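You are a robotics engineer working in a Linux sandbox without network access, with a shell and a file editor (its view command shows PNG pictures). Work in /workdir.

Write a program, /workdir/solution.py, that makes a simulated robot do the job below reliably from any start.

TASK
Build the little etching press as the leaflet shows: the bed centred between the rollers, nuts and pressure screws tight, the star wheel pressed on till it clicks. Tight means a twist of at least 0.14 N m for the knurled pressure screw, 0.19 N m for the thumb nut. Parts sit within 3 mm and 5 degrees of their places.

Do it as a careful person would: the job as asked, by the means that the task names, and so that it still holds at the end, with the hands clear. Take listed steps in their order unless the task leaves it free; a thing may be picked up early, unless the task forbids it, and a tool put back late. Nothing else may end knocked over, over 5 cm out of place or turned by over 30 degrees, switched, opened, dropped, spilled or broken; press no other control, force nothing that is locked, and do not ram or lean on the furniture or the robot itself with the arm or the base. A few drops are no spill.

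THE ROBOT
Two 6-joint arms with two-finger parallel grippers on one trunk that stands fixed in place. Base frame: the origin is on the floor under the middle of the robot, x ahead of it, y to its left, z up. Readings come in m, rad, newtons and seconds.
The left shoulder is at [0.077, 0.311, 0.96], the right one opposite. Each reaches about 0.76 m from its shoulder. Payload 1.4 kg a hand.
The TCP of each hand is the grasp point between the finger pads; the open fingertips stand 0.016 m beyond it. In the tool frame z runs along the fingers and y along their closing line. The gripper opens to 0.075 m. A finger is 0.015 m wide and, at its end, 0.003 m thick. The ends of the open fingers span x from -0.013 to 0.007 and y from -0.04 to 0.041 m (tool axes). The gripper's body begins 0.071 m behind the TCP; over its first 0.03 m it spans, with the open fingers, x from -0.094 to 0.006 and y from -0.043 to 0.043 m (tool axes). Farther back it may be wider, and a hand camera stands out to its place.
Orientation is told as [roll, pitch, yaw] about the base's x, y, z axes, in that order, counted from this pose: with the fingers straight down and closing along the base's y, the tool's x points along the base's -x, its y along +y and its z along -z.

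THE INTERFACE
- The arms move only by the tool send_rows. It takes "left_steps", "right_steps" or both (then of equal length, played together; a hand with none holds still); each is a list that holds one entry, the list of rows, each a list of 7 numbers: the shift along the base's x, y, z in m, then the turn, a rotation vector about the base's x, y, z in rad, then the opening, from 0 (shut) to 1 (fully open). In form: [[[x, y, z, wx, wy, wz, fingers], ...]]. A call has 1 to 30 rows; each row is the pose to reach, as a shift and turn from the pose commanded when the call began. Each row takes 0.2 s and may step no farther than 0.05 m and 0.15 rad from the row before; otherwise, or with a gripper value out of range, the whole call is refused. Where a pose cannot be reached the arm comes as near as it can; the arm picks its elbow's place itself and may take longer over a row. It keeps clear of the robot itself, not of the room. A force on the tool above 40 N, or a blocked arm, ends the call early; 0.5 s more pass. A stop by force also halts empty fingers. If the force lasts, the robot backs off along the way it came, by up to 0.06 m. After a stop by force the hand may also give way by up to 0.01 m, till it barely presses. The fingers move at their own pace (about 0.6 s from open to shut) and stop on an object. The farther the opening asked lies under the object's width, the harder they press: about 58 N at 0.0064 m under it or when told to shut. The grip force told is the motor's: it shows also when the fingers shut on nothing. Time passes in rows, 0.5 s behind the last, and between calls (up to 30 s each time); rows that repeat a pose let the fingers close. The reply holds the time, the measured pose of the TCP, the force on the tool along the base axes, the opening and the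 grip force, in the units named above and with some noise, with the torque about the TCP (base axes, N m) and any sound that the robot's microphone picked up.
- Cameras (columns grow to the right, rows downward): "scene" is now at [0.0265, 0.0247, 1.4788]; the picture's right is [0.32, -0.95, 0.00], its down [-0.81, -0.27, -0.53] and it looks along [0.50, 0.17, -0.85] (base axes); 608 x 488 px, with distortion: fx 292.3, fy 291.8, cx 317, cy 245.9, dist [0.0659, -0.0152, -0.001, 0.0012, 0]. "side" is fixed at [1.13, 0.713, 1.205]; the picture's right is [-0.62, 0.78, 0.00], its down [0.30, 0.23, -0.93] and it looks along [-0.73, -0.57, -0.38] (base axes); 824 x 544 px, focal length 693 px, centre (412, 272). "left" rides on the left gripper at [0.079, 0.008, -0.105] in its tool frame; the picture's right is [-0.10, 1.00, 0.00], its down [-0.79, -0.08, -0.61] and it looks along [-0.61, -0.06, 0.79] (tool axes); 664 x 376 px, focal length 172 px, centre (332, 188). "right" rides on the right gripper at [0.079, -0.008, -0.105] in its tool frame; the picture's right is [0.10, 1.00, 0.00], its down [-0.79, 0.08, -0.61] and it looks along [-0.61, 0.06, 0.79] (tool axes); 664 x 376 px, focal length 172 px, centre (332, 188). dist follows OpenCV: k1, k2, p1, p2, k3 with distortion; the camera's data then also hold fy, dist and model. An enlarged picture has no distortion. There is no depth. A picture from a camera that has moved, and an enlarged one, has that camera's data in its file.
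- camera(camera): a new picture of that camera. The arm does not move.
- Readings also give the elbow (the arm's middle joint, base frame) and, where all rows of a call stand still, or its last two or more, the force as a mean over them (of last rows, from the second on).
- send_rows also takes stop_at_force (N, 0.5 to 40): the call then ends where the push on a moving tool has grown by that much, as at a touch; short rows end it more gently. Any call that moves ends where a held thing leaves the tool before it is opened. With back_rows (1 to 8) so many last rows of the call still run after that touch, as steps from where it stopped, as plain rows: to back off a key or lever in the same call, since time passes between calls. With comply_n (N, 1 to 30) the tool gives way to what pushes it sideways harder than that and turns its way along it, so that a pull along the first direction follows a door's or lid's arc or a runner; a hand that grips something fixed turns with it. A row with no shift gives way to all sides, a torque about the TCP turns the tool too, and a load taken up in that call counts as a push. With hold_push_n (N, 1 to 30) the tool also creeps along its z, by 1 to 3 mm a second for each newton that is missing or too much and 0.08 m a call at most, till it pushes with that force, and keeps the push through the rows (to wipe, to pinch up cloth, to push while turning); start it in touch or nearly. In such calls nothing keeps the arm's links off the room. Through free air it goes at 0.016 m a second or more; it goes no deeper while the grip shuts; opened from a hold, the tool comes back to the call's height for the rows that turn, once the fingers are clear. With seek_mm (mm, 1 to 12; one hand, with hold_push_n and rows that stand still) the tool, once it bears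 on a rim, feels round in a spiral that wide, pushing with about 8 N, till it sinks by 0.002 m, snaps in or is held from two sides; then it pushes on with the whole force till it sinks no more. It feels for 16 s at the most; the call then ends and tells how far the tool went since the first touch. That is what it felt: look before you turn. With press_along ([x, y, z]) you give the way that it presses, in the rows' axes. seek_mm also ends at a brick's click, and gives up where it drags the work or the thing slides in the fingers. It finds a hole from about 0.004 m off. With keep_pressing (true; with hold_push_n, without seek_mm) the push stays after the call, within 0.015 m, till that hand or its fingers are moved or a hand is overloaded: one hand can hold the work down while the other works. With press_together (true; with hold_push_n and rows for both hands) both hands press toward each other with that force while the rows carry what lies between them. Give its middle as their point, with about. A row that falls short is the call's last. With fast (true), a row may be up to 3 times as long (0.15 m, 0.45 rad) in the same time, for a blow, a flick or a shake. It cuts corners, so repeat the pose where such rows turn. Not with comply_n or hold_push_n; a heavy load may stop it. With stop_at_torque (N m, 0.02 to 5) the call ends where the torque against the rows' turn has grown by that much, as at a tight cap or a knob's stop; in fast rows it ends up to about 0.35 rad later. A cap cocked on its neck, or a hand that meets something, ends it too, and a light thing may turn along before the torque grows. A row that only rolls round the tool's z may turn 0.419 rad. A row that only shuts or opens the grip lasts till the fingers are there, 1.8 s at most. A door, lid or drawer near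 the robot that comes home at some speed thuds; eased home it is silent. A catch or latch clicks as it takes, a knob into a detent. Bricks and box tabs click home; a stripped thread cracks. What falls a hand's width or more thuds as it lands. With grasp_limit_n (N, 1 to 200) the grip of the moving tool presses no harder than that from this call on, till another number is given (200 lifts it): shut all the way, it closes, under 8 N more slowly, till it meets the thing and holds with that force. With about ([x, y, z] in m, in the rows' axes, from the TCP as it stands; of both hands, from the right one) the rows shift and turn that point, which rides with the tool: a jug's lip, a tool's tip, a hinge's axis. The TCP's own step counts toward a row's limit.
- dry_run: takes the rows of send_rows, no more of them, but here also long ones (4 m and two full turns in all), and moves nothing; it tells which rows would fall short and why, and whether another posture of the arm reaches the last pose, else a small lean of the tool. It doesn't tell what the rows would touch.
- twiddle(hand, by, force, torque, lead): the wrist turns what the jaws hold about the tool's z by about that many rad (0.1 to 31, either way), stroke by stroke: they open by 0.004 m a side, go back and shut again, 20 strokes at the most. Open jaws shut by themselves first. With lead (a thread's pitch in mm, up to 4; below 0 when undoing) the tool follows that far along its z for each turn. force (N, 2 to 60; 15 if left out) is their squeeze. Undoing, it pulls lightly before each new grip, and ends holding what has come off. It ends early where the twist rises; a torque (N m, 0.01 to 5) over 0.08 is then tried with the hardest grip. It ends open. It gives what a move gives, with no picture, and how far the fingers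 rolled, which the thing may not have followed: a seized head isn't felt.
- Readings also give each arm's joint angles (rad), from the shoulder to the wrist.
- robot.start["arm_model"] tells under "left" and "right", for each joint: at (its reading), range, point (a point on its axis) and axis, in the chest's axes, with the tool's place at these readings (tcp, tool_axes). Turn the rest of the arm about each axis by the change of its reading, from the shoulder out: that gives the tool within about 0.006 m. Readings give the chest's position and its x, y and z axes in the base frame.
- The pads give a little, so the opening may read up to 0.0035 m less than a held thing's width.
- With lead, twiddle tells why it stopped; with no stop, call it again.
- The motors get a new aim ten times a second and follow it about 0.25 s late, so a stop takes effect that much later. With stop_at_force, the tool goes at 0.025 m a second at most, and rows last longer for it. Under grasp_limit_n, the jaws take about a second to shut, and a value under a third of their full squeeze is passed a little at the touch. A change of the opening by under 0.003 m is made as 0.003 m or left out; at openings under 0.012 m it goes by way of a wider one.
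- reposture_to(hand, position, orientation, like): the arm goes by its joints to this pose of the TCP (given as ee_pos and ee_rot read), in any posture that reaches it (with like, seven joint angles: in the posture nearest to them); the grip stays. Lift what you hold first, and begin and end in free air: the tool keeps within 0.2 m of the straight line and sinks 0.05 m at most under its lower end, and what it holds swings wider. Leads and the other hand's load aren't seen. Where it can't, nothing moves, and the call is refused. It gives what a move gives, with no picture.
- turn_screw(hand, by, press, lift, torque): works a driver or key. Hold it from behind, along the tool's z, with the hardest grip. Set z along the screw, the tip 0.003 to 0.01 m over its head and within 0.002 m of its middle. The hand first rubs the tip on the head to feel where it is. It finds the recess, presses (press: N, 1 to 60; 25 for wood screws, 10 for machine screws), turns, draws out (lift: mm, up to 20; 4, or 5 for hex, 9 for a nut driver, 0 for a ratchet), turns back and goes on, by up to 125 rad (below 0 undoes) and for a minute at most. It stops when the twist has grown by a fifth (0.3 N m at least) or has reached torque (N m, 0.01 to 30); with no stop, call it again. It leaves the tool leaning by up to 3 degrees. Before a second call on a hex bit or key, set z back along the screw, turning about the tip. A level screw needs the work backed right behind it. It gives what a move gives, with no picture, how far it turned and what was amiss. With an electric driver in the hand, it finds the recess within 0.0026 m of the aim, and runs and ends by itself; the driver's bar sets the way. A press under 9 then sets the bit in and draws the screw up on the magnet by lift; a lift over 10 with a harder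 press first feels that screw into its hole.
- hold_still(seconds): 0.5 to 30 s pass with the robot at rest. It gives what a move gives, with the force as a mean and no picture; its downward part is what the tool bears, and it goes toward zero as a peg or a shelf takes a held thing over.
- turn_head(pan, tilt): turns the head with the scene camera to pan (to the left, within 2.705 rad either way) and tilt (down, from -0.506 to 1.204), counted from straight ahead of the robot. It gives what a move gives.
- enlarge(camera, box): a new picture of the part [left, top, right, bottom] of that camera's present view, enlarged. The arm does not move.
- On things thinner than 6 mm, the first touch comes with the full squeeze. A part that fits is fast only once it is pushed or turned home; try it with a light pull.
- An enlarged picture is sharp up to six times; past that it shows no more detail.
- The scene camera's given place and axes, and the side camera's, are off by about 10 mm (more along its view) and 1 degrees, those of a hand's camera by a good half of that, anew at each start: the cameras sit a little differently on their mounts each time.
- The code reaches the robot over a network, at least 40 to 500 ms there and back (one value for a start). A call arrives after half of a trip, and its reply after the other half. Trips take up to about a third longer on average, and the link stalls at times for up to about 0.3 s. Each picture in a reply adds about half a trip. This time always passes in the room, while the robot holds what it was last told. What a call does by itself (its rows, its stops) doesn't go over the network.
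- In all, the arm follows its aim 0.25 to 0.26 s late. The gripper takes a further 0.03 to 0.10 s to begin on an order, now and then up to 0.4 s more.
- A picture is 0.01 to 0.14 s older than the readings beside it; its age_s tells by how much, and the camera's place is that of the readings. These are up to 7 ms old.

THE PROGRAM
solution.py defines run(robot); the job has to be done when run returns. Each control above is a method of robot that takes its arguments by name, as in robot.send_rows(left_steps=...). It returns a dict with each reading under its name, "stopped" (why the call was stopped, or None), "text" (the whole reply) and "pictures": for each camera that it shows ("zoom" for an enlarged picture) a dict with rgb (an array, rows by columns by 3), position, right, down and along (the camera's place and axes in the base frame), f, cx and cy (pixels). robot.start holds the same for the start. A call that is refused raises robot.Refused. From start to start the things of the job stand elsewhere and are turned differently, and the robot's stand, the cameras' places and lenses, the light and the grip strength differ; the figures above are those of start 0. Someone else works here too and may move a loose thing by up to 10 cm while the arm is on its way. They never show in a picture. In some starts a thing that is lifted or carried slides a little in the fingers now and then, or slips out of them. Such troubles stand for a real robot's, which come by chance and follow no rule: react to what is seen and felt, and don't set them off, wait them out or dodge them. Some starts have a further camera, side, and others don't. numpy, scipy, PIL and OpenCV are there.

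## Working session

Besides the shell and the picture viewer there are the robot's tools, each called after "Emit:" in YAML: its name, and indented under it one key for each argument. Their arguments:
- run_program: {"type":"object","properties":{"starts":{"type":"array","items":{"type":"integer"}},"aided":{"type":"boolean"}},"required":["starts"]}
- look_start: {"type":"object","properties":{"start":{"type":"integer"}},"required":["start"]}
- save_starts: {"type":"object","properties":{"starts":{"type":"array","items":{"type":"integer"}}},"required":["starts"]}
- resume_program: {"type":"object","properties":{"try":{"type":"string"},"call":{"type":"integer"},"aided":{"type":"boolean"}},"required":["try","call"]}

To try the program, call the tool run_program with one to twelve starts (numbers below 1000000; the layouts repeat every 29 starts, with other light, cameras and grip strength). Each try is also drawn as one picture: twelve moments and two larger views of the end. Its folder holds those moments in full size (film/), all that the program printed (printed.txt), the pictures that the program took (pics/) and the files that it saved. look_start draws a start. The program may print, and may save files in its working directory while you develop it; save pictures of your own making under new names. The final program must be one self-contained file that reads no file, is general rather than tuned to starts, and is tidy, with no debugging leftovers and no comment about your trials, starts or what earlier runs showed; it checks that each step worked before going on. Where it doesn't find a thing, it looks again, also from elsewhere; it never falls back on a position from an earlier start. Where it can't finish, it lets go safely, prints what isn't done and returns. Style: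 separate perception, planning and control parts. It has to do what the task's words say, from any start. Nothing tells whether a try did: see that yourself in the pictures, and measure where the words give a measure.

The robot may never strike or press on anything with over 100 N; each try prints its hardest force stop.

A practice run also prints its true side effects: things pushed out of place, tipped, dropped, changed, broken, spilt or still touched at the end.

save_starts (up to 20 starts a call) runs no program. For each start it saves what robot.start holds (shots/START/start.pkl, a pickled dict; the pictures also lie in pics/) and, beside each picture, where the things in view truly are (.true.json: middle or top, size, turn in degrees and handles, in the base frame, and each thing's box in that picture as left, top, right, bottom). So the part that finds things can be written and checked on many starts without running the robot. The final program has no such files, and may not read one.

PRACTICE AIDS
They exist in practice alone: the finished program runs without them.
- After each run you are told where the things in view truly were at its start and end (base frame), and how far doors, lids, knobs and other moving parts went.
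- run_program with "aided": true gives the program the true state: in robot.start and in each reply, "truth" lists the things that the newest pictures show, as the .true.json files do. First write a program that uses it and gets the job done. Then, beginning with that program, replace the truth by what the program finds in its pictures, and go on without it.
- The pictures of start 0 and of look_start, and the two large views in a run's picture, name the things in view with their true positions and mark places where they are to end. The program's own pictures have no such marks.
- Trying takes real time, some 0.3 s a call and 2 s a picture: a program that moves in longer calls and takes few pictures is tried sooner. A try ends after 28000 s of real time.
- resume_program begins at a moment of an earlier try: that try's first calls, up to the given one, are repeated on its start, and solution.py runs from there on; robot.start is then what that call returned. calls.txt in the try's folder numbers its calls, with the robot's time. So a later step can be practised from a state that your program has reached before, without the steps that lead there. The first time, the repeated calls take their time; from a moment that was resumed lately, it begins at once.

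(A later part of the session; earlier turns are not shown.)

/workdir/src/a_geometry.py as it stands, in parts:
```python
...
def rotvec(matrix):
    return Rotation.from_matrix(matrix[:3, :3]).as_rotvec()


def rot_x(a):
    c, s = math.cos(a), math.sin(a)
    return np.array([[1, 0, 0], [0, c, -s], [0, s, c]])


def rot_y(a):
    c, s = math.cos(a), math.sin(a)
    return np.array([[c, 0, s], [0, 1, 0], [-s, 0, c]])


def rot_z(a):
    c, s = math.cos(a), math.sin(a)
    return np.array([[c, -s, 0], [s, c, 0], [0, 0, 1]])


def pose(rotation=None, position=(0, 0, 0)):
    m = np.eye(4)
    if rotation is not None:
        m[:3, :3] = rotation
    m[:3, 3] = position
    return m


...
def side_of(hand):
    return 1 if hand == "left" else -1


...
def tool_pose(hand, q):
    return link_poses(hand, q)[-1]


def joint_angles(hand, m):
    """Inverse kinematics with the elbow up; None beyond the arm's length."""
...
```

```bash
cd /workdir && cat dev/core.py dev/shapes_p.py dev/pfit.py dev/lib0.py dev/show.py dev/m10.py dev/m5.py; cat dev/m3.py dev/m4.py
```

```text
import glob as _g
for _f in ['_head']+sorted(__import__('os').path.basename(f)[:-3] for f in _g.glob('/workdir/src/[a-z]_*.py')):
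    exec(compile(open(f'/workdir/src/{_f}.py').read(),f'/workdir/src/{_f}.py','exec'))
def draw(view,mesh,placed,screen=None,im=None,col=(0,255,255),scale=1):
    if im is None: im=cv2.resize(view.rgb[...,::-1],None,fx=scale,fy=scale,interpolation=cv2.INTER_CUBIC)
    scale=im.shape[1]/view.size[0]
    o=Outline(view,mesh,placed,screen,1500)
    for u,v in (o.pixels+.5)*scale-.5: cv2.circle(im,(int(u*16),int(v*16)),8,col,-1,cv2.LINE_AA,4)
    return im
from core import *
def stand(P):
    g=lambda k:P[k]
    right=[(g('f0'),g('bz')),(g('f0'),g('fz0')),(g('f1'),g('fz1')),(g('f2'),g('fz2')),(g('fw'),g('fz3')),(g('fw'),g('top')),(g('sl')+g('ch'),g('top')),(g('sl'),g('top')-g('ch'))]
    right+=arc(0,g('sz'),g('sl'),0,-60,2)
    outline=right+[(0,g('sz')-g('sl'))]+[(-x,z) for x,z in right[::-1]]
    t=g('ft')
    win=arc(g('wx'),g('wz1'),g('wr'),0,180,5)+arc(g('wx'),g('wz0'),g('wr'),180,360,5)
    w=prism(win,-t,t,g('bv'),hole=True)
    frame=join(prism(outline,-t,t,g('bv')),w,w.at(mm(-2*g('wx')))).at(UPRIGHT)
    r=g('sr')
    stud=lathe([(r,g('top')),(r,g('st')-1),(r-1,g('st'))],12)
    rail=prism(rectangle(g('rw'),g('rl'),1.5,1),g('rz0'),g('rz1'),g('rb')).at(mm(g('rx')))
    post=lathe([(g('pr'),g('bz')),(g('pr'),g('rz0'))],12)
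    half=join(frame.at(mm(0,g('fy'))),stud.at(mm(g('sx'),g('fy'))),stud.at(mm(-g('sx'),g('fy'))),rail,post.at(mm(g('rx'),g('py'))),post.at(mm(g('rx'),-g('py'))))
    return join(half,half.at(HALF_TURN),prism(rectangle(g('bl'),g('bw'),g('br')),g('bz0'),g('bz'),g('bb')))
STAND=dict(f0=80,bz=15,fz0=23,f1=66,fz1=32,f2=57,fz2=50,fw=54,fz3=78,top=150,sl=6.5,ch=3,sz=71.5,ft=7,wx=30,wz1=118,wz0=71,wr=10,bv=1,fy=59,sr=3,st=170,rw=6,rl=50,rz0=78,rz1=86,rb=1,rx=84,pr=5,sx=44,py=34,bl=112,bw=66,br=8,bz0=3,bb=1.2)
ZS=[-64,-58,-52,-44,-34,-20,-6,4,16]
def finger(P):
    rings=[]
    for i,z in enumerate([P['zb']]+ZS):
        j=max(i-1,0)
        lo=P[f'l{j}'];hi=P['h0']+(P['h1']-P['h0'])*(z-16)/(-80)
        t=np.interp(z,[-62,P['zk'],16],[P['t2'],P['t1'],P['t0']]);y=P['y0']+P['y1']*(z-16)/-80
        rings.append(np.array([(hi,y+t,z),(lo,y+t,z),(lo,y,z),(hi,y,z)])/1000)
    return loft(rings)
def mirror(m):
    f=np.array([1,-1,1]);return Mesh(m.corners*f,m.normals*f,m.signs,m.ends*f,m.sides*f,m.sharp)
def fingers(P,w):
    f=finger(P).at(shift(0,w/2));return join(f,mirror(f))
FING=dict(zb=-69,l0=-88,l1=-78,l2=-62,l3=-50,l4=-41,l5=-30,l6=-20,l7=-13,l8=-5,h0=5,h1=15,t2=22,t1=6,t0=3,zk=-8,y0=0,y1=0)
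ZS=[-59,-50,-44,-36,-26,-16,-6,4,14.5,16]
def finger(P):
    rings=[]
    for j,z in enumerate(ZS):
        lo=P[f'l{j}'];hi=P['h0']+(P['h1']-P['h0'])*(z-16)/(-75)-(P['tr'] if z==16 else 0)
        t=P[f't{j}'];y=P['y0']+P['y1']*(z-16)/-75
        if j==0: z=P['zb']
        rings.append(np.array([(hi,y+t,z),(lo,y+t,z),(lo,y,z),(hi,y,z)])/1000)
    return loft(rings)
FING=dict(zb=-60,h0=5,h1=5,tr=1,y0=0,y1=4)
for j,(l,t) in enumerate(zip([-91,-89,-72,-54,-40,-31,-23,-15,-7,-5],[19,18,16,14,11,8,5.5,4.3,3.3,2.5])): FING[f'l{j}']=l;FING[f't{j}']=t
BODY=prism(rectangle(50,45),-140,-62).at(mm(-44)).without_edges()
def roller(P,long=False):
    e=P['e'];n=-P['el'] if long else -e;b=P['b'];c=P['c'];r=P['r'];s=P['s'];k=P['k'];v=P['v']
    return lathe([(s-.8,n),(s,n+.8),(s,-c),(k,-c),(k,-b),(r-v,-b),(r,-b+v),(r,b-v),(r-v,b),(k,b),(k,c),(s,c),(s,e-.8),(s-.8,e)],32).at(Z_TO_Y)
ROLL=dict(e=66,el=90,b=46,c=51,r=18,s=6,k=8,v=1)
def bed(P):
    h=prism(rectangle(P['hw'],P['hl'],1.5,1),P['t'],P['hz'],P['hb']).at(mm(P['hx']))
    return join(prism(rectangle(P['l'],P['w'],P['r']),0,P['t']),h,h.at(HALF_TURN))
BED=dict(l=110,w=50.5,r=3,t=5,hw=5,hl=25,hz=22,hb=1,hx=99)
def block(P):
    fl=prism(rectangle(P['fw'],(P['fz1']-P['fz0'])/2),-(P['y1']-P['y0'])/2,(P['y1']-P['y0'])/2).at(UPRIGHT).at(mm(0,(P['y1']+P['y0'])/2,(P['fz1']+P['fz0'])/2))
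    w=P['w'];web=prism([(w-P['c'],0),(w,P['c']),(w,P['h']-P['c2']),(w-P['c2'],P['h']),(-w+P['c2'],P['h']),(-w,P['h']-P['c2']),(-w,P['c']),(-w+P['c'],0)],-P['y0'],P['y0']).at(UPRIGHT)
    return join(fl,fl.at(HALF_TURN),web)
BLOCK=dict(fw=13,fz0=2,fz1=25,y0=7.7,y1=11.5,w=6,c=1.5,c2=1,h=27.5)
def bridge(P):
    ho=lathe([(P['hr'],0),(P['hr'],P['t'])],14,hole=True)
    return join(prism(rectangle(P['l'],P['w'],P['r']),0,P['t']),ho.at(mm(P['hx'])),ho.at(mm(-P['hx'])),lathe([(P['br'],P['t']),(P['br'],P['bz'])],20),lathe([(P['bh'],P['t']),(P['bh'],P['bz'])],16,hole=True))
BRIDGE=dict(l=55,w=11,r=4,t=12,hr=3.5,hx=44,br=9,bz=16,bh=4.2)
def nut(P):
    return join(lathe([(P['c'],0),(P['c'],P['z0']),(P['r'],P['z0']),(P['r'],P['z1'])],28),lathe([(P['h'],0),(P['h'],P['z1'])],14,hole=True))
NUT=dict(c=8,z0=4,r=12.8,z1=15,h=3.2)
def screw(P):
    return lathe([(P['t'],0),(P['t'],P['f0']),(P['f'],P['f0']),(P['f'],P['f1']),(P['n'],P['f1']),(P['n'],P['z0']),(P['r'],P['z0']),(P['r'],51)],28)
SCREW=dict(t=4,f0=21,f1=23,f=8,n=4.2,z0=38,r=14.3)
def holder(P): return prism(rectangle(P['hl'],P['hw'],2,1),0,P['hh'])
def screws(P): s=screw(P);return join(holder(P),s.at(mm(P['d'],0,2)),s.at(mm(-P['d'],0,2)))
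SCREWS=dict(SCREW,hl=50,hw=16,hh=22,d=30)
def wheel(P):
    arm=join(lathe([(P['s'],P['r']-1),(P['s'],P['R']-4)],10).at(Z_TO_X),ball(P['b']).at(mm(P['R']))).at(mm(0,0,P['z']))
    return join(lathe([(P['r'],P['z0']),(P['r'],P['h']-P['c']),(P['r']-P['c'],P['h'])],24),*(arm.at(pose(rot_z(k*math.pi/2))) for k in range(4)))
WHEEL=dict(s=3.2,r=11,R=54.5,b=7.5,z=8,z0=0,h=27,c=2)
from core import *
from scipy.sparse import lil_matrix
def pfit(fn,P,views,poses,fixed=(),iters=(3,3,2,2,1.5,1.5),screens=None,sig=2.0):
    P=dict(P);keys=[k for k in P if k not in fixed];P0=dict(P);poses=list(poses)
    for reach in iters:
        mesh=fn(P);pert=[fn({**P,k:P[k]+0.05}) for k in keys]
        n=len(keys);H=np.zeros((n+6*len(views),)*2);g=np.zeros(len(H));sc=[]
        for i,v in enumerate(views):
            scr=screens[i] if screens else None
            f=refine(v,mesh,poses[i],scr,(reach,),most=1200);poses[i]=f.placed;sc.append(round(f.score,2))
            o=Outline(v,mesh,poses[i],scr,1200);off,cl=nearest_edges(v,o.pixels,o.across,reach)
            seen=apply(poses[i],o.points);sl=np.c_[o.across,-(o.across*seen[:,:2]).sum(1)/seen[:,2]];sl=(sl*v.f/seen[:,2:])@poses[i][:3,:3]
            J=[((m.ends[o.edge,0]+o.share*(m.ends[o.edge,1]-m.ends[o.edge,0])-o.points)*sl).sum(1)/0.05 for m in pert]
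            J=np.c_[np.array(J).T,sl,np.cross(o.points,sl)];w=cl/(1+(off/(0.6*reach))**2)/4
            idx=np.r_[:n,n+6*i:n+6*i+6];H[np.ix_(idx,idx)]+=(J.T*w)@J;g[idx]+=(J.T*w)@off
        H[range(n),range(n)]+=1/sig**2;g[:n]+=np.array([P0[k]-P[k] for k in keys])/sig**2
        H[range(n,len(H)),range(n,len(H))]+=100
        d=np.linalg.solve(H,g);sd=np.sqrt(np.diag(np.linalg.inv(H)))
        for j,k in enumerate(keys): P[k]+=d[j]
        for i in range(len(views)): poses[i]=poses[i]@twist_pose(d[n+6*i:n+6*i+6])
    print(sc);print(', '.join(f"{k}={P[k]:.2f}"+(f"(~{sd[j]:.1f})" if sd[j]>.25 else '') for j,k in enumerate(keys)))
    return P,poses
import numpy as np, pickle, time
from scipy.spatial.transform import Rotation as Ro
DOWN=np.diag([-1.,1,-1])
def rv(v): return Ro.from_rotvec(v).as_matrix()
def lg(R): return Ro.from_matrix(R).as_rotvec()
def Rx(a): return rv([a,0,0])
def Ry(a): return rv([0,a,0])
def Rz(a): return rv([0,0,a])
def T(R=np.eye(3),p=(0,0,0)):
    M=np.eye(4);M[:3,:3]=R;M[:3,3]=p;return M
def inv(M): return T(M[:3,:3].T,-M[:3,:3].T@M[:3,3])
LO=np.array([-2.58,-1.536,0.035,-1.536,0.035,-2.059]);HI=np.array([3.02,2.059,3.054,1.536,3.107,2.059])
def fk(h,q):
    s=1 if h=='left' else -1
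    M=T(Rz(-s*q[0]),(0.06,0.3*s,0.96))@T(Ry(q[1]),(0.02,0,0))@T(Ry(q[2]-np.pi/2),(0,0,0.264))@T(Ry(q[3]-np.pi/2),(0.245,0,0.06))
    M=M@T(Rx(s*(q[4]-np.pi/2)),(0,0,-0.074))@T(Rz(s*q[5]))@T(DOWN,(-0.044,0,-0.1663))
    return M
def ik(h,M):
    s=1 if h=='left' else -1
    R=M[:3,:3];W=M[:3,3]-0.044*R[:,0]-0.1663*R[:,2]-np.array([0.06,0.3*s,0.96])
    a=np.arctan2(W[1],W[0]);Rl=Rz(-a)@R@DOWN
    u=Rl[:,2]
    ph=np.arctan2(u[0],u[2]);b=-np.arcsin(np.clip(u[1],-1,1))
    Q=Rx(-b)@Ry(-ph)@Rl;c=np.arctan2(Q[1,0],Q[0,0])
    r=np.hypot(W[0],W[1])-0.02+0.074*np.sin(ph);z=W[2]+0.074*np.cos(ph)
    l1=0.264;l2=np.hypot(0.245,0.06);d=np.hypot(r,z)
    ce=(d*d-l1*l1-l2*l2)/(2*l1*l2)
    if abs(ce)>1: return None
    e=np.arccos(ce);q2=np.arctan2(r,z)-np.arctan2(l2*np.sin(e),l1+l2*np.cos(e));q3=e+np.arctan2(0.06,0.245)
    q4=ph-q2-q3+np.pi
    q4=(q4+np.pi)%(2*np.pi)-np.pi
    return np.array([-s*a,q2,q3,q4,s*b+np.pi/2,s*c])
def margin(h,M):
    q=ik(h,M)
    if q is None: return -1
    lo=LO.copy();lo[2]=0.3
    return min((q-lo).min(),(HI-q).min())
def read(r,h):
    return T(Ro.from_euler('xyz',r[h+'_ee_rot']).as_matrix()@DOWN,r[h+'_ee_pos'])
def P(p,yaw=0,tilt=0,roll=0):
    "tilt>0: fingers point away from camera side (forward)"
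    return T(Rz(np.radians(yaw))@Ry(-np.radians(tilt))@Rx(np.radians(roll))@DOWN,p)
class Bot:
    def __init__(s,robot):
        s.r=robot;s.last=robot.start;s.cmd={h:read(s.last,h) for h in('left','right')};s.g={h:min(1,s.last[h+'_gripper_width']/0.075) for h in s.cmd};s.log=[];s.truth=robot.start.get('truth')
    def pose(s,h): return read(s.last,h)
    def send(s,h,poses,g=None,**k):
        if g is not None: s.g[h]=g
        for i in range(0,len(poses),30):
            c=s.cmd[h];ps=poses[i:i+30]
            rows=[[*map(float,M[:3,3]-c[:3,3]),*map(float,lg(M[:3,:3]@c[:3,:3].T)),float(s.g[h])] for M in ps]
            s.last=s.r.send_rows(**{h+'_steps':[rows]},**k);s.cmd[h]=ps[-1]
            if s.last['stopped']:
                print('STOP',s.last['stopped']);s.cmd[h]=s.pose(h);break
        return s.last
    def line(s,A,B,ds=0.04,da=0.14):
        w=lg(B[:3,:3]@A[:3,:3].T);d=B[:3,3]-A[:3,3]
        n=int(max(1,np.ceil(np.linalg.norm(d)/ds),np.ceil(np.linalg.norm(w)/da)))
        return [T(rv(w*i/n)@A[:3,:3],A[:3,3]+d*i/n) for i in range(1,n+1)]
    def go(s,h,B,g=None,ds=0.04,hold=2,**k):
        if margin(h,B)<0: print('unreachable',h,B[:3,3],ik(h,B))
        return s.send(h,s.line(s.cmd[h],B,ds)+[B]*hold,g,**k)
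    def snap(s,cam,box=None,tag=''):
        r=s.r.camera(camera=cam) if box is None else s.r.enlarge(camera=cam,box=[int(b) for b in box])
        p=dict(r['pictures'][cam if box is None else 'zoom']);p['cam']=cam;p['tag']=tag;p['read']={k:v for k,v in s.last.items() if k not in('pictures','text')};p['truth']=r.get('truth');p['cmd']=dict(s.cmd)
        s.log.append(p);return p
    def zoom(s,cam,pt,size,tag='',ref=None):
        p=ref or s.snap(cam,tag=tag);H,W=p['rgb'].shape[:2]
        d=np.array(pt)-p['position'];z=d@p['along'];u=p['cx']+p['f']*(d@p['right'])/z;v=p['cy']+p['f']*(d@p['down'])/z
        hh=min(max(p['f']*size/z,H/12),H/2);hw=hh*W/H
        u=np.clip(u,hw,W-hw);v=np.clip(v,hh,H-hh)
        return s.snap(cam,[u-hw,v-hh,u+hw,v+hh],tag)
    def save(s): pickle.dump(s.log,open('log.pkl','wb'))
def look_pose(target,dist,yaw,tilt,roll=0,dirn=(-0.2,0,0.98)):
    M=P((0,0,0),yaw,tilt,roll);d=np.array(dirn)/np.linalg.norm(dirn)
    M[:3,3]=np.array(target)-M[:3,:3]@(np.array([0.079,0,-0.105])+dist*d);return M
if __name__=='__main__':
    for s in (0,1,5):
        st=pickle.load(open(f'/workdir/shots/{s}/start.pkl','rb'))
        for h in('left','right'):
            q=np.delete(st['arm_model'][h]['at'],2);print(np.abs(fk(h,q)-read(st,h)).max(),(ik(h,read(st,h))-q).round(4))
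    for i in range(1000):
        q=LO+np.random.rand(6)*(HI-LO);q[2]=max(q[2],.3);q[0]*=.5;q[1]=abs(q[1])*.5;q[2]=min(q[2],2)
        for h in('left','right'):
            q2=ik(h,fk(h,q)); assert np.abs(fk(h,q2)-fk(h,q)).max()<1e-6
import sys,pickle,cv2,glob
from mont import mont
def load(run): return pickle.load(open(glob.glob(f'/workdir/runs/{int(run):03d}_*/log.pkl')[0],'rb'))
if __name__=='__main__':
    L=load(sys.argv[1])
    if len(sys.argv)==2:
        print(' '.join(f"{i}:{p['cam']}/{p['tag']}/{p['f']:.0f}" for i,p in enumerate(L)))
    else:
        I=[int(a) for a in sys.argv[4:]]
        mont([L[i]['rgb'][...,::-1].copy() for i in I],int(sys.argv[2]),'/workdir/dev/v/a.png',int(sys.argv[3]),I)
from shapes_p import *; from pfit import pfit; from show import load; from mont import mont; import json,sys
L=load(5)
CAL={'left':([-3.8,1.2,-1.1,-98.8,-13.4,4.2],[0.8,-7.4,-2.5,12,8.9,1.5],[21.7,-3.9,-6.4,1.5,11.7,-6.7]),'right':([0.4,-2.3,7.7,19.9,19.7,-23.5],[0,5.9,-6.1,-11.3,7.6,-23.8],[-12.6,-5.6,-2.1,-7.8,15.6,-3.2])}
MT={'left':twist_pose([0.0796,0.0087,-0.1065,-0.49638,-0.54733,1.60166]),'right':twist_pose([0.07937,-0.00771,-0.10562,-0.53348,-0.48365,1.41519])}
import pickle;D=pickle.load(open('kin_data.pkl','rb'));CC={}
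for h in HANDS:
    ds=[d for d in D[0,h] if d['score']>.65];Q=[joint_angles(h,d['told']@inverse(MT[h])) for d in ds]
    def cam(x,q,h=h): return shift(*shoulder_of(h))@twist_pose(x[12:18])@shift(*-shoulder_of(h))@tool_pose(h,q+x[:6])@MT[h]@twist_pose(x[6:12])
    r=least_squares(lambda x:np.concatenate([pose_twist(inverse(d['S'])@cam(x,q)@d['placed'])*[1e3,1e3,1e3,200,200,200] for q,d in zip(Q,ds)]+[x*30]),np.zeros(18),loss='soft_l1');CC[h]=(cam,r.x)
def camera(p):
    v=View(p);h=p['cam']
    if h=='side': return v,v.told@twist_pose([.0013,-.0027,.0013,-.005,-.007,.004])
    return v,CC[h][0](CC[h][1],joint_angles(h,v.told@inverse(MT[h])))
def zoomp(i):
    j=json.load(open(f'../runs/001_start0/pics/{i:03d}_zoom.json'));j['rgb']=cv2.imread(f'../runs/001_start0/pics/{i:03d}_zoom.png')[...,::-1];j['cam']='side';return j
def go(fn,P,obs,fixed,rad=0.008,yaws=(0,)):
    V=[];ps=[];mesh=fn(P)
    for p,W in obs:
        v,C=camera(p);g=inverse(C)@W
        f=search(v,mesh,[g@pose(rot_z(a*DEG)) for a in yaws],rad,prior=lambda p:(p,np.diag(1/np.array([.003]*3+[.01,.01,.03])**2)));V.append(v);ps.append(f.placed)
    P,ps=pfit(fn,P,V,ps,fixed=fixed,iters=(8,6,6,4,4,3,3,2,2,2))
    out=[]
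    for v,p in zip(V,ps):
        im=draw(v,fn(P),p);o=Outline(v,fn(P),p).pixels;c=(o.max(0)+o.min(0))/2;s=np.ptp(o,axis=0).max()*.6
        out.append(cv2.warpAffine(im,np.array([[160/s,0,160-c[0]*160/s],[0,160/s,160-c[1]*160/s]]),(320,320),flags=cv2.INTER_LINEAR))
    return out
F=lambda x,y,z,a:flat_pose(x,y,z,a*DEG)
ims=[]
W=F(.345,.425,.765,6)@mm(0,12);ims+=go(lambda P:roller(P,True),ROLL,[(L[i],W) for i in(3,27,29,31)],('e',),yaws=(0,-10,-12))[:2]
W=F(.422,.432,.765,-13);ims+=go(roller,ROLL,[(L[i],W) for i in(3,27,29,31)],('e','el'),yaws=(0,10,20,26))[:2]
W=F(.495,.295,.74,0);ims+=go(bed,BED,[(L[i],W) for i in(4,33,35)]+[(zoomp(10),W)],('l',))[:2]
W=F(.497,-.239,.74,-16+90);ims+=go(block,BLOCK,[(L[i],W) for i in(41,43,45,7)],('fw',),yaws=(0,90))
W=F(.523,.562,.74,83+90);ims+=go(bridge,BRIDGE,[(L[37],W),(L[39],W),(L[5],F(.649,.407,.74,75)),(zoomp(10),W)],('l',))[:3]
ims+=go(nut,NUT,[(L[47],F(.439,-.259,.74,0)),(L[7],F(.426,-.184,.74,0)),(L[7],F(.388,-.128,.74,0))],('z1',))[:2]
W=F(.607,-.2335,.74,82);ims+=go(screws,SCREWS,[(L[i],W) for i in(49,51)],('d',))
W=F(.511,-.046,.74,-39);ims+=go(wheel,WHEEL,[(L[i],W) for i in(6,53,55)],('R','z0'))[::2]
mont(ims,5,'v/a.png')
from core import *; import pickle
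np.set_printoptions(precision=1,suppress=True,linewidth=200)
MOUNT={}
for h in HANDS:
    ms=[]
    for s in range(29):
        st=pickle.load(open(f'../shots/{s}/start.pkl','rb'))
        tool=pose(Rotation.from_euler('xyz',st[h+'_ee_rot']).as_matrix()@FINGERS_DOWN,st[h+'_ee_pos'])
        ms.append(pose_twist(inverse(tool)@View(st['pictures'][h]).told))
    ms=np.array(ms);MOUNT[h]=twist_pose(ms.mean(0));print(h,ms.mean(0).round(5).tolist(),ms.std(0)*1e3)
D=pickle.load(open('kin_data.pkl','rb'))
def torques(h,q):
    Ls=link_poses(h,q)
    masses=[(1,(0,0,.13),1.3),(2,(.12,0,.05),1.0),(3,(0.02,0,-.04),.45),(4,(0,0,-0.02),.4),(5,(-0.005,0,-.09),.7)]
    ax=[-side_of(h)*EZ,EY,EY,EY,side_of(h)*EX,side_of(h)*EZ];t=np.zeros(6)
    for k,c,m in masses:
        c=apply(Ls[k],c)
        for j in range(k+1): t[j]+=np.cross(c-Ls[j][:3,3],[0,0,-9.81*m])@(Ls[j][:3,:3]@ax[j])
    return t
if __name__=='__main__':
 for (s,h),ds in D.items():
    ds=[d for d in ds if d['score']>0.65];mount=MOUNT[h]
    Q=np.array([joint_angles(h,d['told']@inverse(mount)) for d in ds]);TQ=np.array([torques(h,q) for q in Q])
    for mode in ('off','off+S','comp','comp+gain','comp+sign','comp+sign+S','base','all'):
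        def res(x):
            out=[]
            for q,t,d in zip(Q,TQ,ds):
                qq=q+x[:6]
                if 'comp' in mode or mode=='all': qq=qq+x[18:24]*t
                if 'gain' in mode or mode=='all': qq=qq+x[24:30]*(q-Q.mean(0))
                if 'sign' in mode or mode=='all': qq=qq+x[30:36]*np.tanh(t/0.03)
                S=ds[0]['S']@twist_pose(x[12:18]*(1 if mode in('base','all') else [1,1,0,0,0,1] if 'S' in mode else [.01,.01,0,0,0,1]))
                out.append(pose_twist(inverse(S@shift(0,0,.12))@tool_pose(h,qq)@mount@twist_pose(x[6:12])@d['placed']@shift(0,0,.12))*[1e3,1e3,1e3,200,200,200])
            return np.concatenate(out+[x*10])
        r=least_squares(res,np.zeros(36));print(s,h,mode,r.fun[:-36].reshape(-1,6).std(0).round(2).tolist())
        if mode in('comp+sign','all'): print('   ',*(r.x*1e3).reshape(-1,6))
from shapes_p import *; import pickle,time
STAND.update(f0=80,bz=14.5,fz0=23.5,f1=66,fz1=33.6,f2=57.2,fz2=51,fw=54,fz3=79,top=149.7,sl=6.4,ch=3,sz=71.3,wz1=117.4,wz0=71.5,wr=11.1,bv=.9,sr=2.9,rl=46.2,rz0=82.4,rz1=88.9,rb=0.0,pr=4.8,br=6.7,bz0=2.5,bb=1.1)
mesh=stand(STAND)
if __name__=='__main__':
  out={}
  for s,S in ((0,flat_pose(0.424,0.134,0.74,5*DEG)),(10,flat_pose(0.404,0.039,0.74,-8*DEG))):
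    L=pickle.load(open(f'../runs/006_start{s}/log.pkl','rb'))
    for i,p in enumerate(L):
        if p['tag'] not in('stand','again'): continue
        v=View(p);g=inverse(v.told)@S
        G=[pose(rot([0,0,w]))@g for w in (0,.05,-.05)]
        f=search(v,mesh,G,0.04)
        h=p['cam'];r=p['read']
        tool=pose(Rotation.from_euler('xyz',r[h+'_ee_rot']).as_matrix()@FINGERS_DOWN,r[h+'_ee_pos'])
        out.setdefault((s,h),[]).append(dict(i=i,tag=p['tag'],tool=tool,told=v.told,placed=f.placed,score=f.score,info=f.information,S=S,cmd=p['cmd'][h]))
    print([np.round([d['score'] for d in out[s,h]],2) for h in HANDS])
  pickle.dump(out,open('kin_data.pkl','wb'))
from core import *; import pickle
np.set_printoptions(precision=1,suppress=True,linewidth=200)
D=pickle.load(open('kin_data.pkl','rb'))
for (s,h),ds in D.items():
    ds=[d for d in ds if d['score']>0.55]
    mount=inverse(ds[0]['tool'])@ds[0]['told']
    Q=np.array([joint_angles(h,d['tool']) for d in ds])
    def res(x):
        return np.concatenate([pose_twist(inverse(ds[0]['S']@twist_pose(x[12:18]))@tool_pose(h,q+x[:6])@mount@twist_pose(x[6:12])@d['placed'])*[1e3,1e3,1e3,200,200,200] for q,d in zip(Q,ds)]+[x[:6]*30,x[6:9]*200,x[9:12]*100,x[12:]*[2e3,2e3,1e4,1e4,1e4,300]])
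    r=least_squares(res,np.zeros(18),loss='soft_l1');print(s,h,len(ds),r.x*1e3,np.abs(r.fun[:-18]).reshape(-1,6).mean(0))
    if (s,h)==(0,'left'):
      print(mount.round(4).tolist())
      for q,d in list(zip(Q,ds))[:30]:
        t=ds[0]['S']@inverse(d['placed'])@inverse(mount@twist_pose(r.x[6:12]));qt=joint_angles(h,t)
        print(d['tag'][0],(q*57.3).round(0),((qt-q)*1e3).round(0) if qt is not None else None)
```

View /workdir/start0/pics/000_scene.png

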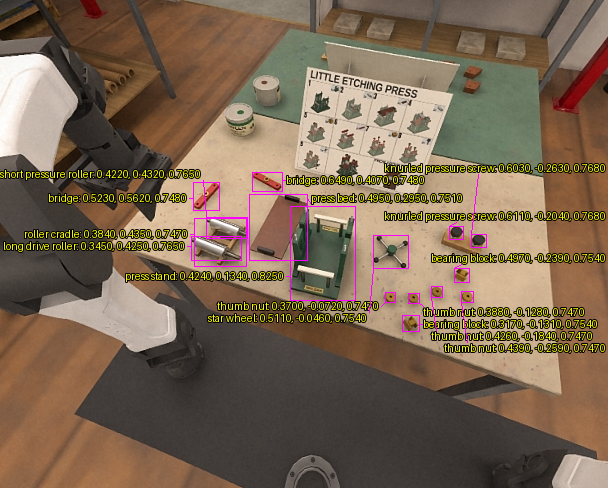

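View /workdir/start0/pics/000_side.png

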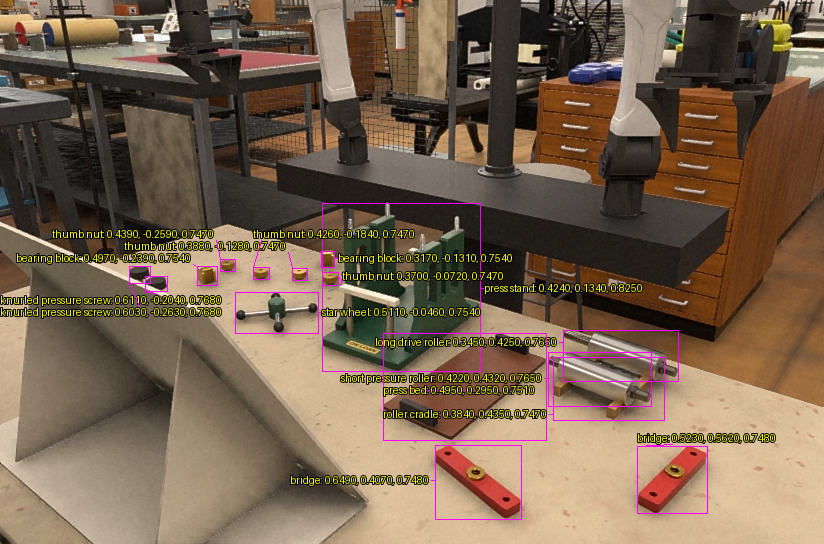

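```bash
cd /workdir/dev && ls ../runs/001_start0/pics | head -40; python show.py 5; cat mont.py
```

```text
000_left.json
000_left.png
000_right.json
000_right.png
000_scene.json
000_scene.png
000_side.json
000_side.png
001_zoom.json
001_zoom.png
002_zoom.json
002_zoom.png
003_zoom.json
003_zoom.png
004_zoom.json
004_zoom.png
005_zoom.json
005_zoom.png
006_zoom.json
006_zoom.png
007_zoom.json
007_zoom.png
008_zoom.json
008_zoom.png
009_zoom.json
009_zoom.png
010_zoom.json
010_zoom.png
011_zoom.json
011_zoom.png
0:side/side/2240 1:side/side/4144 2:side/side/4139 3:side/side/3380 4:side/side/2969 5:side/side/4144 6:side/side/4139 7:side/side/4169 8:left/stand/172 9:left/stand/406 10:side/gripper/2584 11:left/stand/172 12:left/stand/426 13:side/gripper/2786 14:left/stand/172 15:left/stand/395 16:side/gripper/2481 17:left/stand/172 18:left/stand/397 19:side/gripper/2313 20:left/stand/172 21:left/stand/370 22:side/gripper/2449 23:left/stand/172 24:left/stand/383 25:side/gripper/2449 26:left/rollers/172 27:left/rollers/498 28:left/rollers/172 29:left/rollers/491 30:left/rollers/172 31:left/rollers/491 32:left/bed/172 33:left/bed/356 34:left/bed/172 35:left/bed/384 36:left/bridge/172 37:left/bridge/619 38:left/bridge/172 39:left/bridge/800 40:right/block/172 41:right/block/1029 42:right/block/172 43:right/block/1029 44:right/block/172 45:right/block/1031 46:right/nut/172 47:right/nut/1029 48:right/screw/172 49:right/screw/864 50:right/screw/172 51:right/screw/894 52:right/wheel/172 53:right/wheel/564 54:right/wheel/172 55:right/wheel/609
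import sys, cv2, numpy as np
def mont(ims, cols, out, w=None, labels=None):
    ims=[cv2.imread(i) if isinstance(i,str) else i for i in ims]
    if w: ims=[cv2.resize(i,(w,int(i.shape[0]*w/i.shape[1])),interpolation=cv2.INTER_AREA if w<i.shape[1] else cv2.INTER_CUBIC) for i in ims]
    H=max(i.shape[0] for i in ims); W=max(i.shape[1] for i in ims)
    rows=(len(ims)+cols-1)//cols
    M=np.zeros((rows*H,cols*W,3),np.uint8)
    for k,i in enumerate(ims):
        r,c=divmod(k,cols); M[r*H:r*H+i.shape[0],c*W:c*W+i.shape[1]]=i
        if labels: cv2.putText(M,str(labels[k]),(c*W+4,r*H+16),0,0.5,(0,255,255),1)
    cv2.imwrite(out,M)
if __name__=='__main__':
    import os
    mont(sys.argv[4:],int(sys.argv[2]),sys.argv[1],int(sys.argv[3]),[os.path.basename(p)[:-4] for p in sys.argv[4:]])
```

```bash
cd /workdir/dev && python mont.py v/a.png 4 450 ../runs/001_start0/pics/00[1-8]_zoom.png && python show.py 5 3 560 41 43 45 49 51 35 && cp v/a.png v/b.png && python mont.py v/a.png 4 450 ../runs/001_start0/pics/00[1-8]_zoom.png
```

```text
(no output)
```

View /workdir/dev/v/a.png

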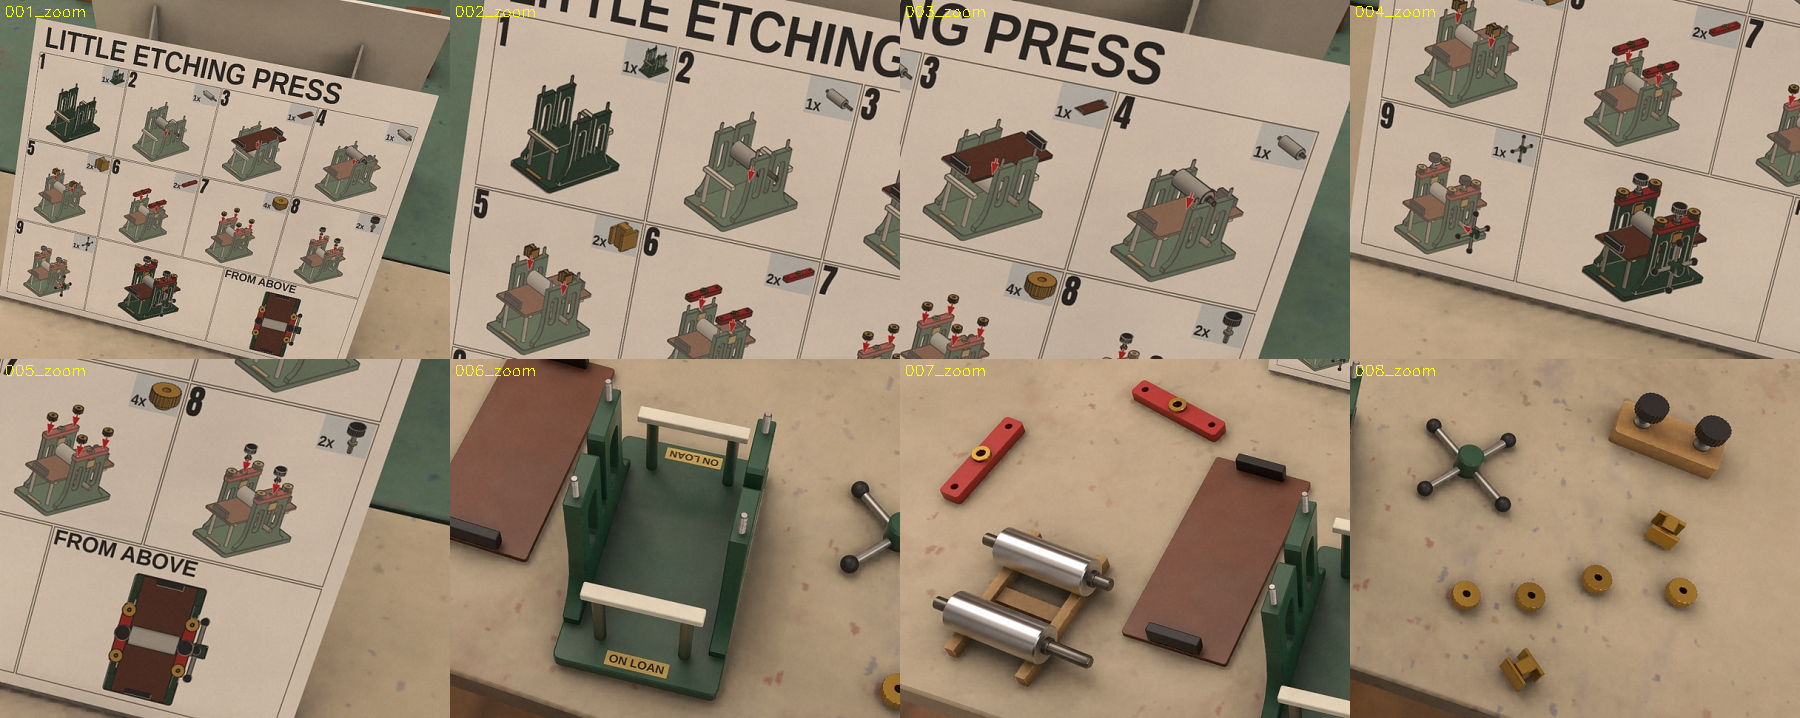

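View /workdir/dev/v/b.png

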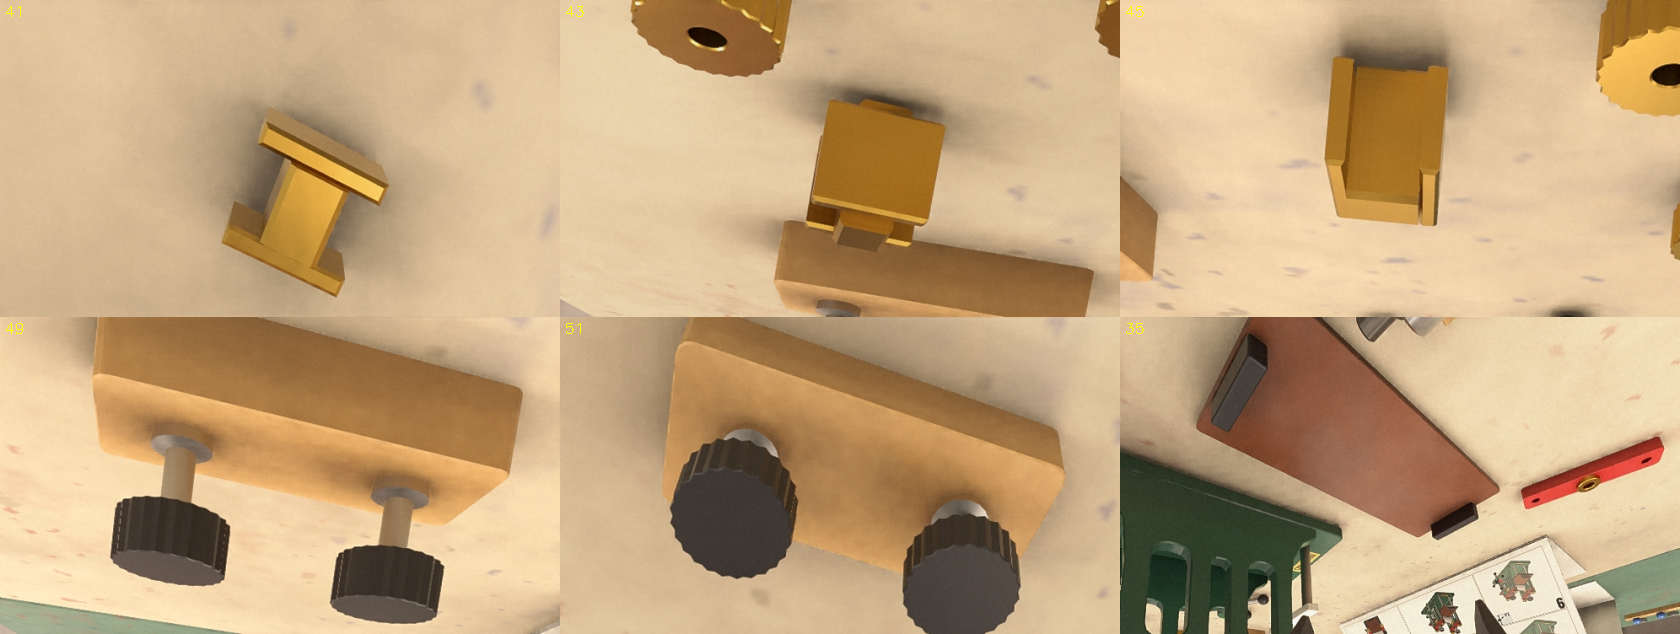

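```bash
cd /workdir && cat > solution.py <<'EOF'
import sys; sys.path.insert(0,'/workdir/dev')
from core import *
import pickle
def rd(r,h): return pose(Rotation.from_euler('xyz',r[h+'_ee_rot']).as_matrix()@FINGERS_DOWN,r[h+'_ee_pos'])
def P(p,yaw=0,tilt=0,roll=0): return pose(rot_z(yaw*DEG)@rot_y(-tilt*DEG)@rot_x(roll*DEG)@FINGERS_DOWN,p)
def run(robot):
    cmd={h:rd(robot.start,h) for h in HANDS};log=[]
    def send(qs,tag):
        k={}
        for h in HANDS:
            c=cmd[h];ms=[tool_pose(h,q) for q in qs[h]]
            k[h+'_steps']=[[[*map(float,m[:3,3]-c[:3,3]),*map(float,rotvec(m[:3,:3]@c[:3,:3].T)),1.0] for m in ms]];cmd[h]=ms[-1]
        r=robot.send_rows(**k)
        if r['stopped']: print(r['stopped'])
        log.append(dict(tag=tag,t=r['time_s'],**{h:dict(c=qs[h][-1],q=joint_angles(h,rd(r,h)),j=np.delete(r[h+'_joint angles'],2),f=r[h+'_contact_force'],m=r[h+'_moment']) for h in HANDS}))
    def goto(Q,tag):
        q0={h:joint_angles(h,cmd[h]) for h in HANDS};n=int(max(np.abs(Q[h]-q0[h]).max() for h in HANDS)/0.05)+2
        n=min(n,28)
        send({h:[q0[h]+(Q[h]-q0[h])*(i+1)/n for i in range(n)] for h in HANDS},tag)
    for k,(x,y,z,yaw,tilt,roll) in enumerate([(0.36,0.35,0.98,0,15,0),(0.58,0.33,1.0,0,40,0),(0.5,0.3,0.97,50,25,25)]):
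        Q={h:joint_angles(h,P((x,y*side_of(h),z),yaw*side_of(h),tilt,roll*side_of(h))) for h in HANDS}
        print(Q)
        sg=np.array([1,1,-1,1,1,1])
        goto({h:Q[h]+0.06*sg for h in HANDS},(k,'go'))
        for a in [0.05,0.04,0.03,0.02,0.01,0,0,0,0,-.002,-.004,-.006,-.008,-.009,-.010,-.011,-.012,-.02,-.015,-.01,-.005,0,.005,.01,.015,.02,.025,.03,.04,.05,.05,.05]:
            send({h:[Q[h]+a*sg] for h in HANDS},(k,a))
        for i in range(3):
            send({h:[Q[h]+a*sg]*10 for h in HANDS},(k,a))
    pickle.dump(log,open('log.pkl','wb'))
    print(robot.start['left_ee_rot'],robot.start['left_joint angles'])
EOF
```

```text
(no output)
```

Emit:
run_program:
  starts: [0,5]

```text
start 0: the program crashed; ended at 86 s after 72 calls; force stops 0; side effects: none; picture: runs/011_start0/film.png
truly, at the start (base frame, m): press stand middle [0.424, 0.134, 0.825], turned 95.0 degrees; long drive roller middle [0.345, 0.425, 0.765], turned 6.0 degrees; short pressure roller middle [0.422, 0.432, 0.765], turned 167.0 degrees; press bed middle [0.495, 0.295, 0.751], turned -90.0 degrees; bearing block middle [0.317, -0.131, 0.754], turned -45.0 degrees; bridge middle [0.649, 0.407, 0.748], turned -15.0 degrees; bearing block middle [0.497, -0.239, 0.754], turned -16.0 degrees; bridge middle [0.523, 0.562, 0.748], turned 83.0 degrees; knurled pressure screw middle [0.611, -0.204, 0.768], turned -98.0 degrees; thumb nut middle [0.388, -0.128, 0.747], turned -110.0 degrees; thumb nut middle [0.37, -0.072, 0.747], turned -68.0 degrees; knurled pressure screw middle [0.603, -0.263, 0.768], turned -98.0 degrees; thumb nut middle [0.426, -0.184, 0.747], turned -81.0 degrees; thumb nut middle [0.439, -0.259, 0.747], turned -118.0 degrees; star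 wheel middle [0.511, -0.046, 0.754], turned -39.0 degrees; roller cradle middle [0.384, 0.435, 0.747], turned -94.0 degrees
truly, at the end (base frame, m): press stand middle [0.424, 0.134, 0.825], turned 95.0 degrees; long drive roller middle [0.345, 0.425, 0.765], turned 6.0 degrees; short pressure roller middle [0.422, 0.432, 0.765], turned 167.0 degrees; press bed middle [0.495, 0.295, 0.751], turned -90.0 degrees; bearing block middle [0.317, -0.131, 0.754], turned -45.0 degrees; bridge middle [0.649, 0.407, 0.748], turned -15.0 degrees; bearing block middle [0.497, -0.239, 0.754], turned -16.0 degrees; bridge middle [0.523, 0.562, 0.748], turned 83.0 degrees; knurled pressure screw middle [0.611, -0.204, 0.768], turned -98.0 degrees; thumb nut middle [0.388, -0.128, 0.747], turned -110.0 degrees; thumb nut middle [0.37, -0.072, 0.747], turned -68.0 degrees; knurled pressure screw middle [0.603, -0.263, 0.768], turned -98.0 degrees; thumb nut middle [0.426, -0.184, 0.747], turned -81.0 degrees; thumb nut middle [0.439, -0.259, 0.747], turned -118.0 degrees; star wheel middle [0.511, -0.046, 0.754], turned -39.0 degrees; screw holder middle [0.607, -0.233, 0.75], turned -98.0 degrees
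{'left': array([-0.16544155,  0.04720095,  1.76432511,  1.07168388,  1.52815905,
       -0.15990151]), 'right': array([-0.16544155,  0.04720095,  1.76432511,  1.07168388,  1.52815905,
       -0.15990151])}
{'left': array([-0.06704195,  0.51071381,  1.21251305,  0.72134129,  1.52772155,
       -0.05138891]), 'right': array([-0.06704195,  0.51071381,  1.21251305,  0.72134129,  1.52772155,
       -0.05138891])}
{'left': None, 'right': None}
Traceback (most recent call last):
  File "solution.py", line 24, in run
    goto({h:Q[h]+0.06*sg for h in HANDS},(k,'go'))
            ~~~~^~~~~~~~
TypeError: unsupported operand type(s) for +: 'NoneType' and 'float'

start 5: the program crashed; ended at 74 s after 72 calls; force stops 0; side effects: none; picture: runs/011_start5/film.png
truly, at the start (base frame, m): press stand middle [0.544, 0.152, 0.825], turned -88.0 degrees; long drive roller middle [0.451, 0.44, 0.765], turned 15.0 degrees; short pressure roller middle [0.526, 0.459, 0.765], turned 176.0 degrees; press bed middle [0.542, 0.292, 0.751], turned -88.0 degrees; bearing block middle [0.378, -0.008, 0.754], turned 40.0 degrees; bridge middle [0.358, 0.377, 0.748], turned 18.0 degrees; bearing block middle [0.683, -0.039, 0.754], turned -37.0 degrees; bridge middle [0.686, 0.204, 0.748], turned 1.0 degrees; knurled pressure screw middle [0.713, -0.156, 0.768], turned -69.0 degrees; thumb nut middle [0.404, -0.098, 0.747], turned -101.0 degrees; thumb nut middle [0.559, -0.17, 0.747], turned -74.0 degrees; knurled pressure screw middle [0.734, -0.212, 0.768], turned -69.0 degrees; thumb nut middle [0.544, -0.257, 0.747], turned -67.0 degrees; thumb nut middle [0.601, -0.258, 0.747], turned -67.0 degrees; star wheel middle [0.55, -0.038, 0.754], turned -159.0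 degrees; roller cradle middle [0.488, 0.456, 0.747], turned -85.0 degrees
truly, at the end (base frame, m): press stand middle [0.544, 0.152, 0.825], turned -88.0 degrees; long drive roller middle [0.451, 0.44, 0.765], turned 15.0 degrees; short pressure roller middle [0.526, 0.459, 0.765], turned 176.0 degrees; press bed middle [0.542, 0.292, 0.751], turned -88.0 degrees; bearing block middle [0.378, -0.008, 0.754], turned 40.0 degrees; bridge middle [0.358, 0.377, 0.748], turned 18.0 degrees; bearing block middle [0.683, -0.039, 0.754], turned -37.0 degrees; bridge middle [0.686, 0.204, 0.748], turned 1.0 degrees; knurled pressure screw middle [0.713, -0.156, 0.768], turned -69.0 degrees; thumb nut middle [0.404, -0.098, 0.747], turned -101.0 degrees; thumb nut middle [0.559, -0.17, 0.747], turned -74.0 degrees; knurled pressure screw middle [0.734, -0.212, 0.768], turned -69.0 degrees; thumb nut middle [0.544, -0.257, 0.747], turned -67.0 degrees; thumb nut middle [0.601, -0.258, 0.747], turned -67.0 degrees; star wheel middle [0.55, -0.038, 0.754], turned -159.0 degrees; roller cradle middle [0.488, 0.456, 0.747], turned -85.0 degrees
{'left': array([-0.16544155,  0.04720095,  1.76432511,  1.07168388,  1.52815905,
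       -0.15990151]), 'right': array([-0.16544155,  0.04720095,  1.76432511,  1.07168388,  1.52815905,
       -0.15990151])}
{'left': array([-0.06704195,  0.51071381,  1.21251305,  0.72134129,  1.52772155,
       -0.05138891]), 'right': array([-0.06704195,  0.51071381,  1.21251305,  0.72134129,  1.52772155,
       -0.05138891])}
{'left': None, 'right': None}
Traceback (most recent call last):
  File "solution.py", line 24, in run
    goto({h:Q[h]+0.06*sg for h in HANDS},(k,'go'))
            ~~~~^~~~~~~~
TypeError: unsupported operand type(s) for +: 'NoneType' and 'float'
```

```bash
cd /workdir && sed -i 's/(0.5,0.3,0.97,50,25,25)/(0.45,0.3,0.95,50,25,-20)/; s/        print(Q)//' solution.py && cd dev && python -c "
from core import *
def P(p,yaw=0,tilt=0,roll=0): return pose(rot_z(yaw*DEG)@rot_y(-tilt*DEG)@rot_x(roll*DEG)@FINGERS_DOWN,p)
print(joint_angles('left',P((0.45,0.3,0.95),50,25,-20)))"
```

```text
[-0.0500676   0.09137205  1.91729748  0.5840362   1.62920986  0.7280048 ]
```

Emit:
run_program:
  starts: [5]

```text
start 5: the program ran to its end; ended at 112 s after 108 calls; force stops 0; side effects: none; picture: runs/012_start5/film.png
truly, at the start (base frame, m): press stand middle [0.544, 0.152, 0.825], turned -88.0 degrees; long drive roller middle [0.451, 0.44, 0.765], turned 15.0 degrees; short pressure roller middle [0.526, 0.459, 0.765], turned 176.0 degrees; press bed middle [0.542, 0.292, 0.751], turned -88.0 degrees; bearing block middle [0.378, -0.008, 0.754], turned 40.0 degrees; bridge middle [0.358, 0.377, 0.748], turned 18.0 degrees; bearing block middle [0.683, -0.039, 0.754], turned -37.0 degrees; bridge middle [0.686, 0.204, 0.748], turned 1.0 degrees; knurled pressure screw middle [0.713, -0.156, 0.768], turned -69.0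 degrees; thumb nut middle [0.404, -0.098, 0.747], turned -101.0 degrees; thumb nut middle [0.559, -0.17, 0.747], turned -74.0 degrees; knurled pressure screw middle [0.734, -0.212, 0.768], turned -69.0 degrees; thumb nut middle [0.544, -0.257, 0.747], turned -67.0 degrees; thumb nut middle [0.601, -0.258, 0.747], turned -67.0 degrees; star wheel middle [0.55, -0.038, 0.754], turned -159.0 degrees; roller cradle middle [0.488, 0.456, 0.747], turned -85.0 degrees
truly, at the end (base frame, m): press stand middle [0.544, 0.152, 0.825], turned -88.0 degrees; long drive roller middle [0.451, 0.44, 0.765], turned 15.0 degrees; short pressure roller middle [0.526, 0.459, 0.765], turned 176.0 degrees; press bed middle [0.542, 0.292, 0.751], turned -88.0 degrees; bearing block middle [0.378, -0.008, 0.754], turned 40.0 degrees; bridge middle [0.358, 0.377, 0.748], turned 18.0 degrees; bearing block middle [0.683, -0.039, 0.754], turned -37.0 degrees; bridge middle [0.686, 0.204, 0.748], turned 1.0 degrees; knurled pressure screw middle [0.713, -0.156, 0.768], turned -69.0 degrees; thumb nut middle [0.404, -0.098, 0.747], turned -101.0 degrees; thumb nut middle [0.559, -0.17, 0.747], turned -74.0 degrees; knurled pressure screw middle [0.734, -0.212, 0.768], turned -69.0 degrees; thumb nut middle [0.544, -0.257, 0.747], turned -67.0 degrees; thumb nut middle [0.601, -0.258, 0.747], turned -67.0 degrees; star wheel middle [0.55, -0.038, 0.754], turned -159.0 degrees; roller cradle middle [0.488, 0.456, 0.747], turned -85.0 degrees
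[0.0, 0.0, -0.012] [0.471, 0.145, 0.0, 1.63, 1.367, 1.571, 0.459]
```

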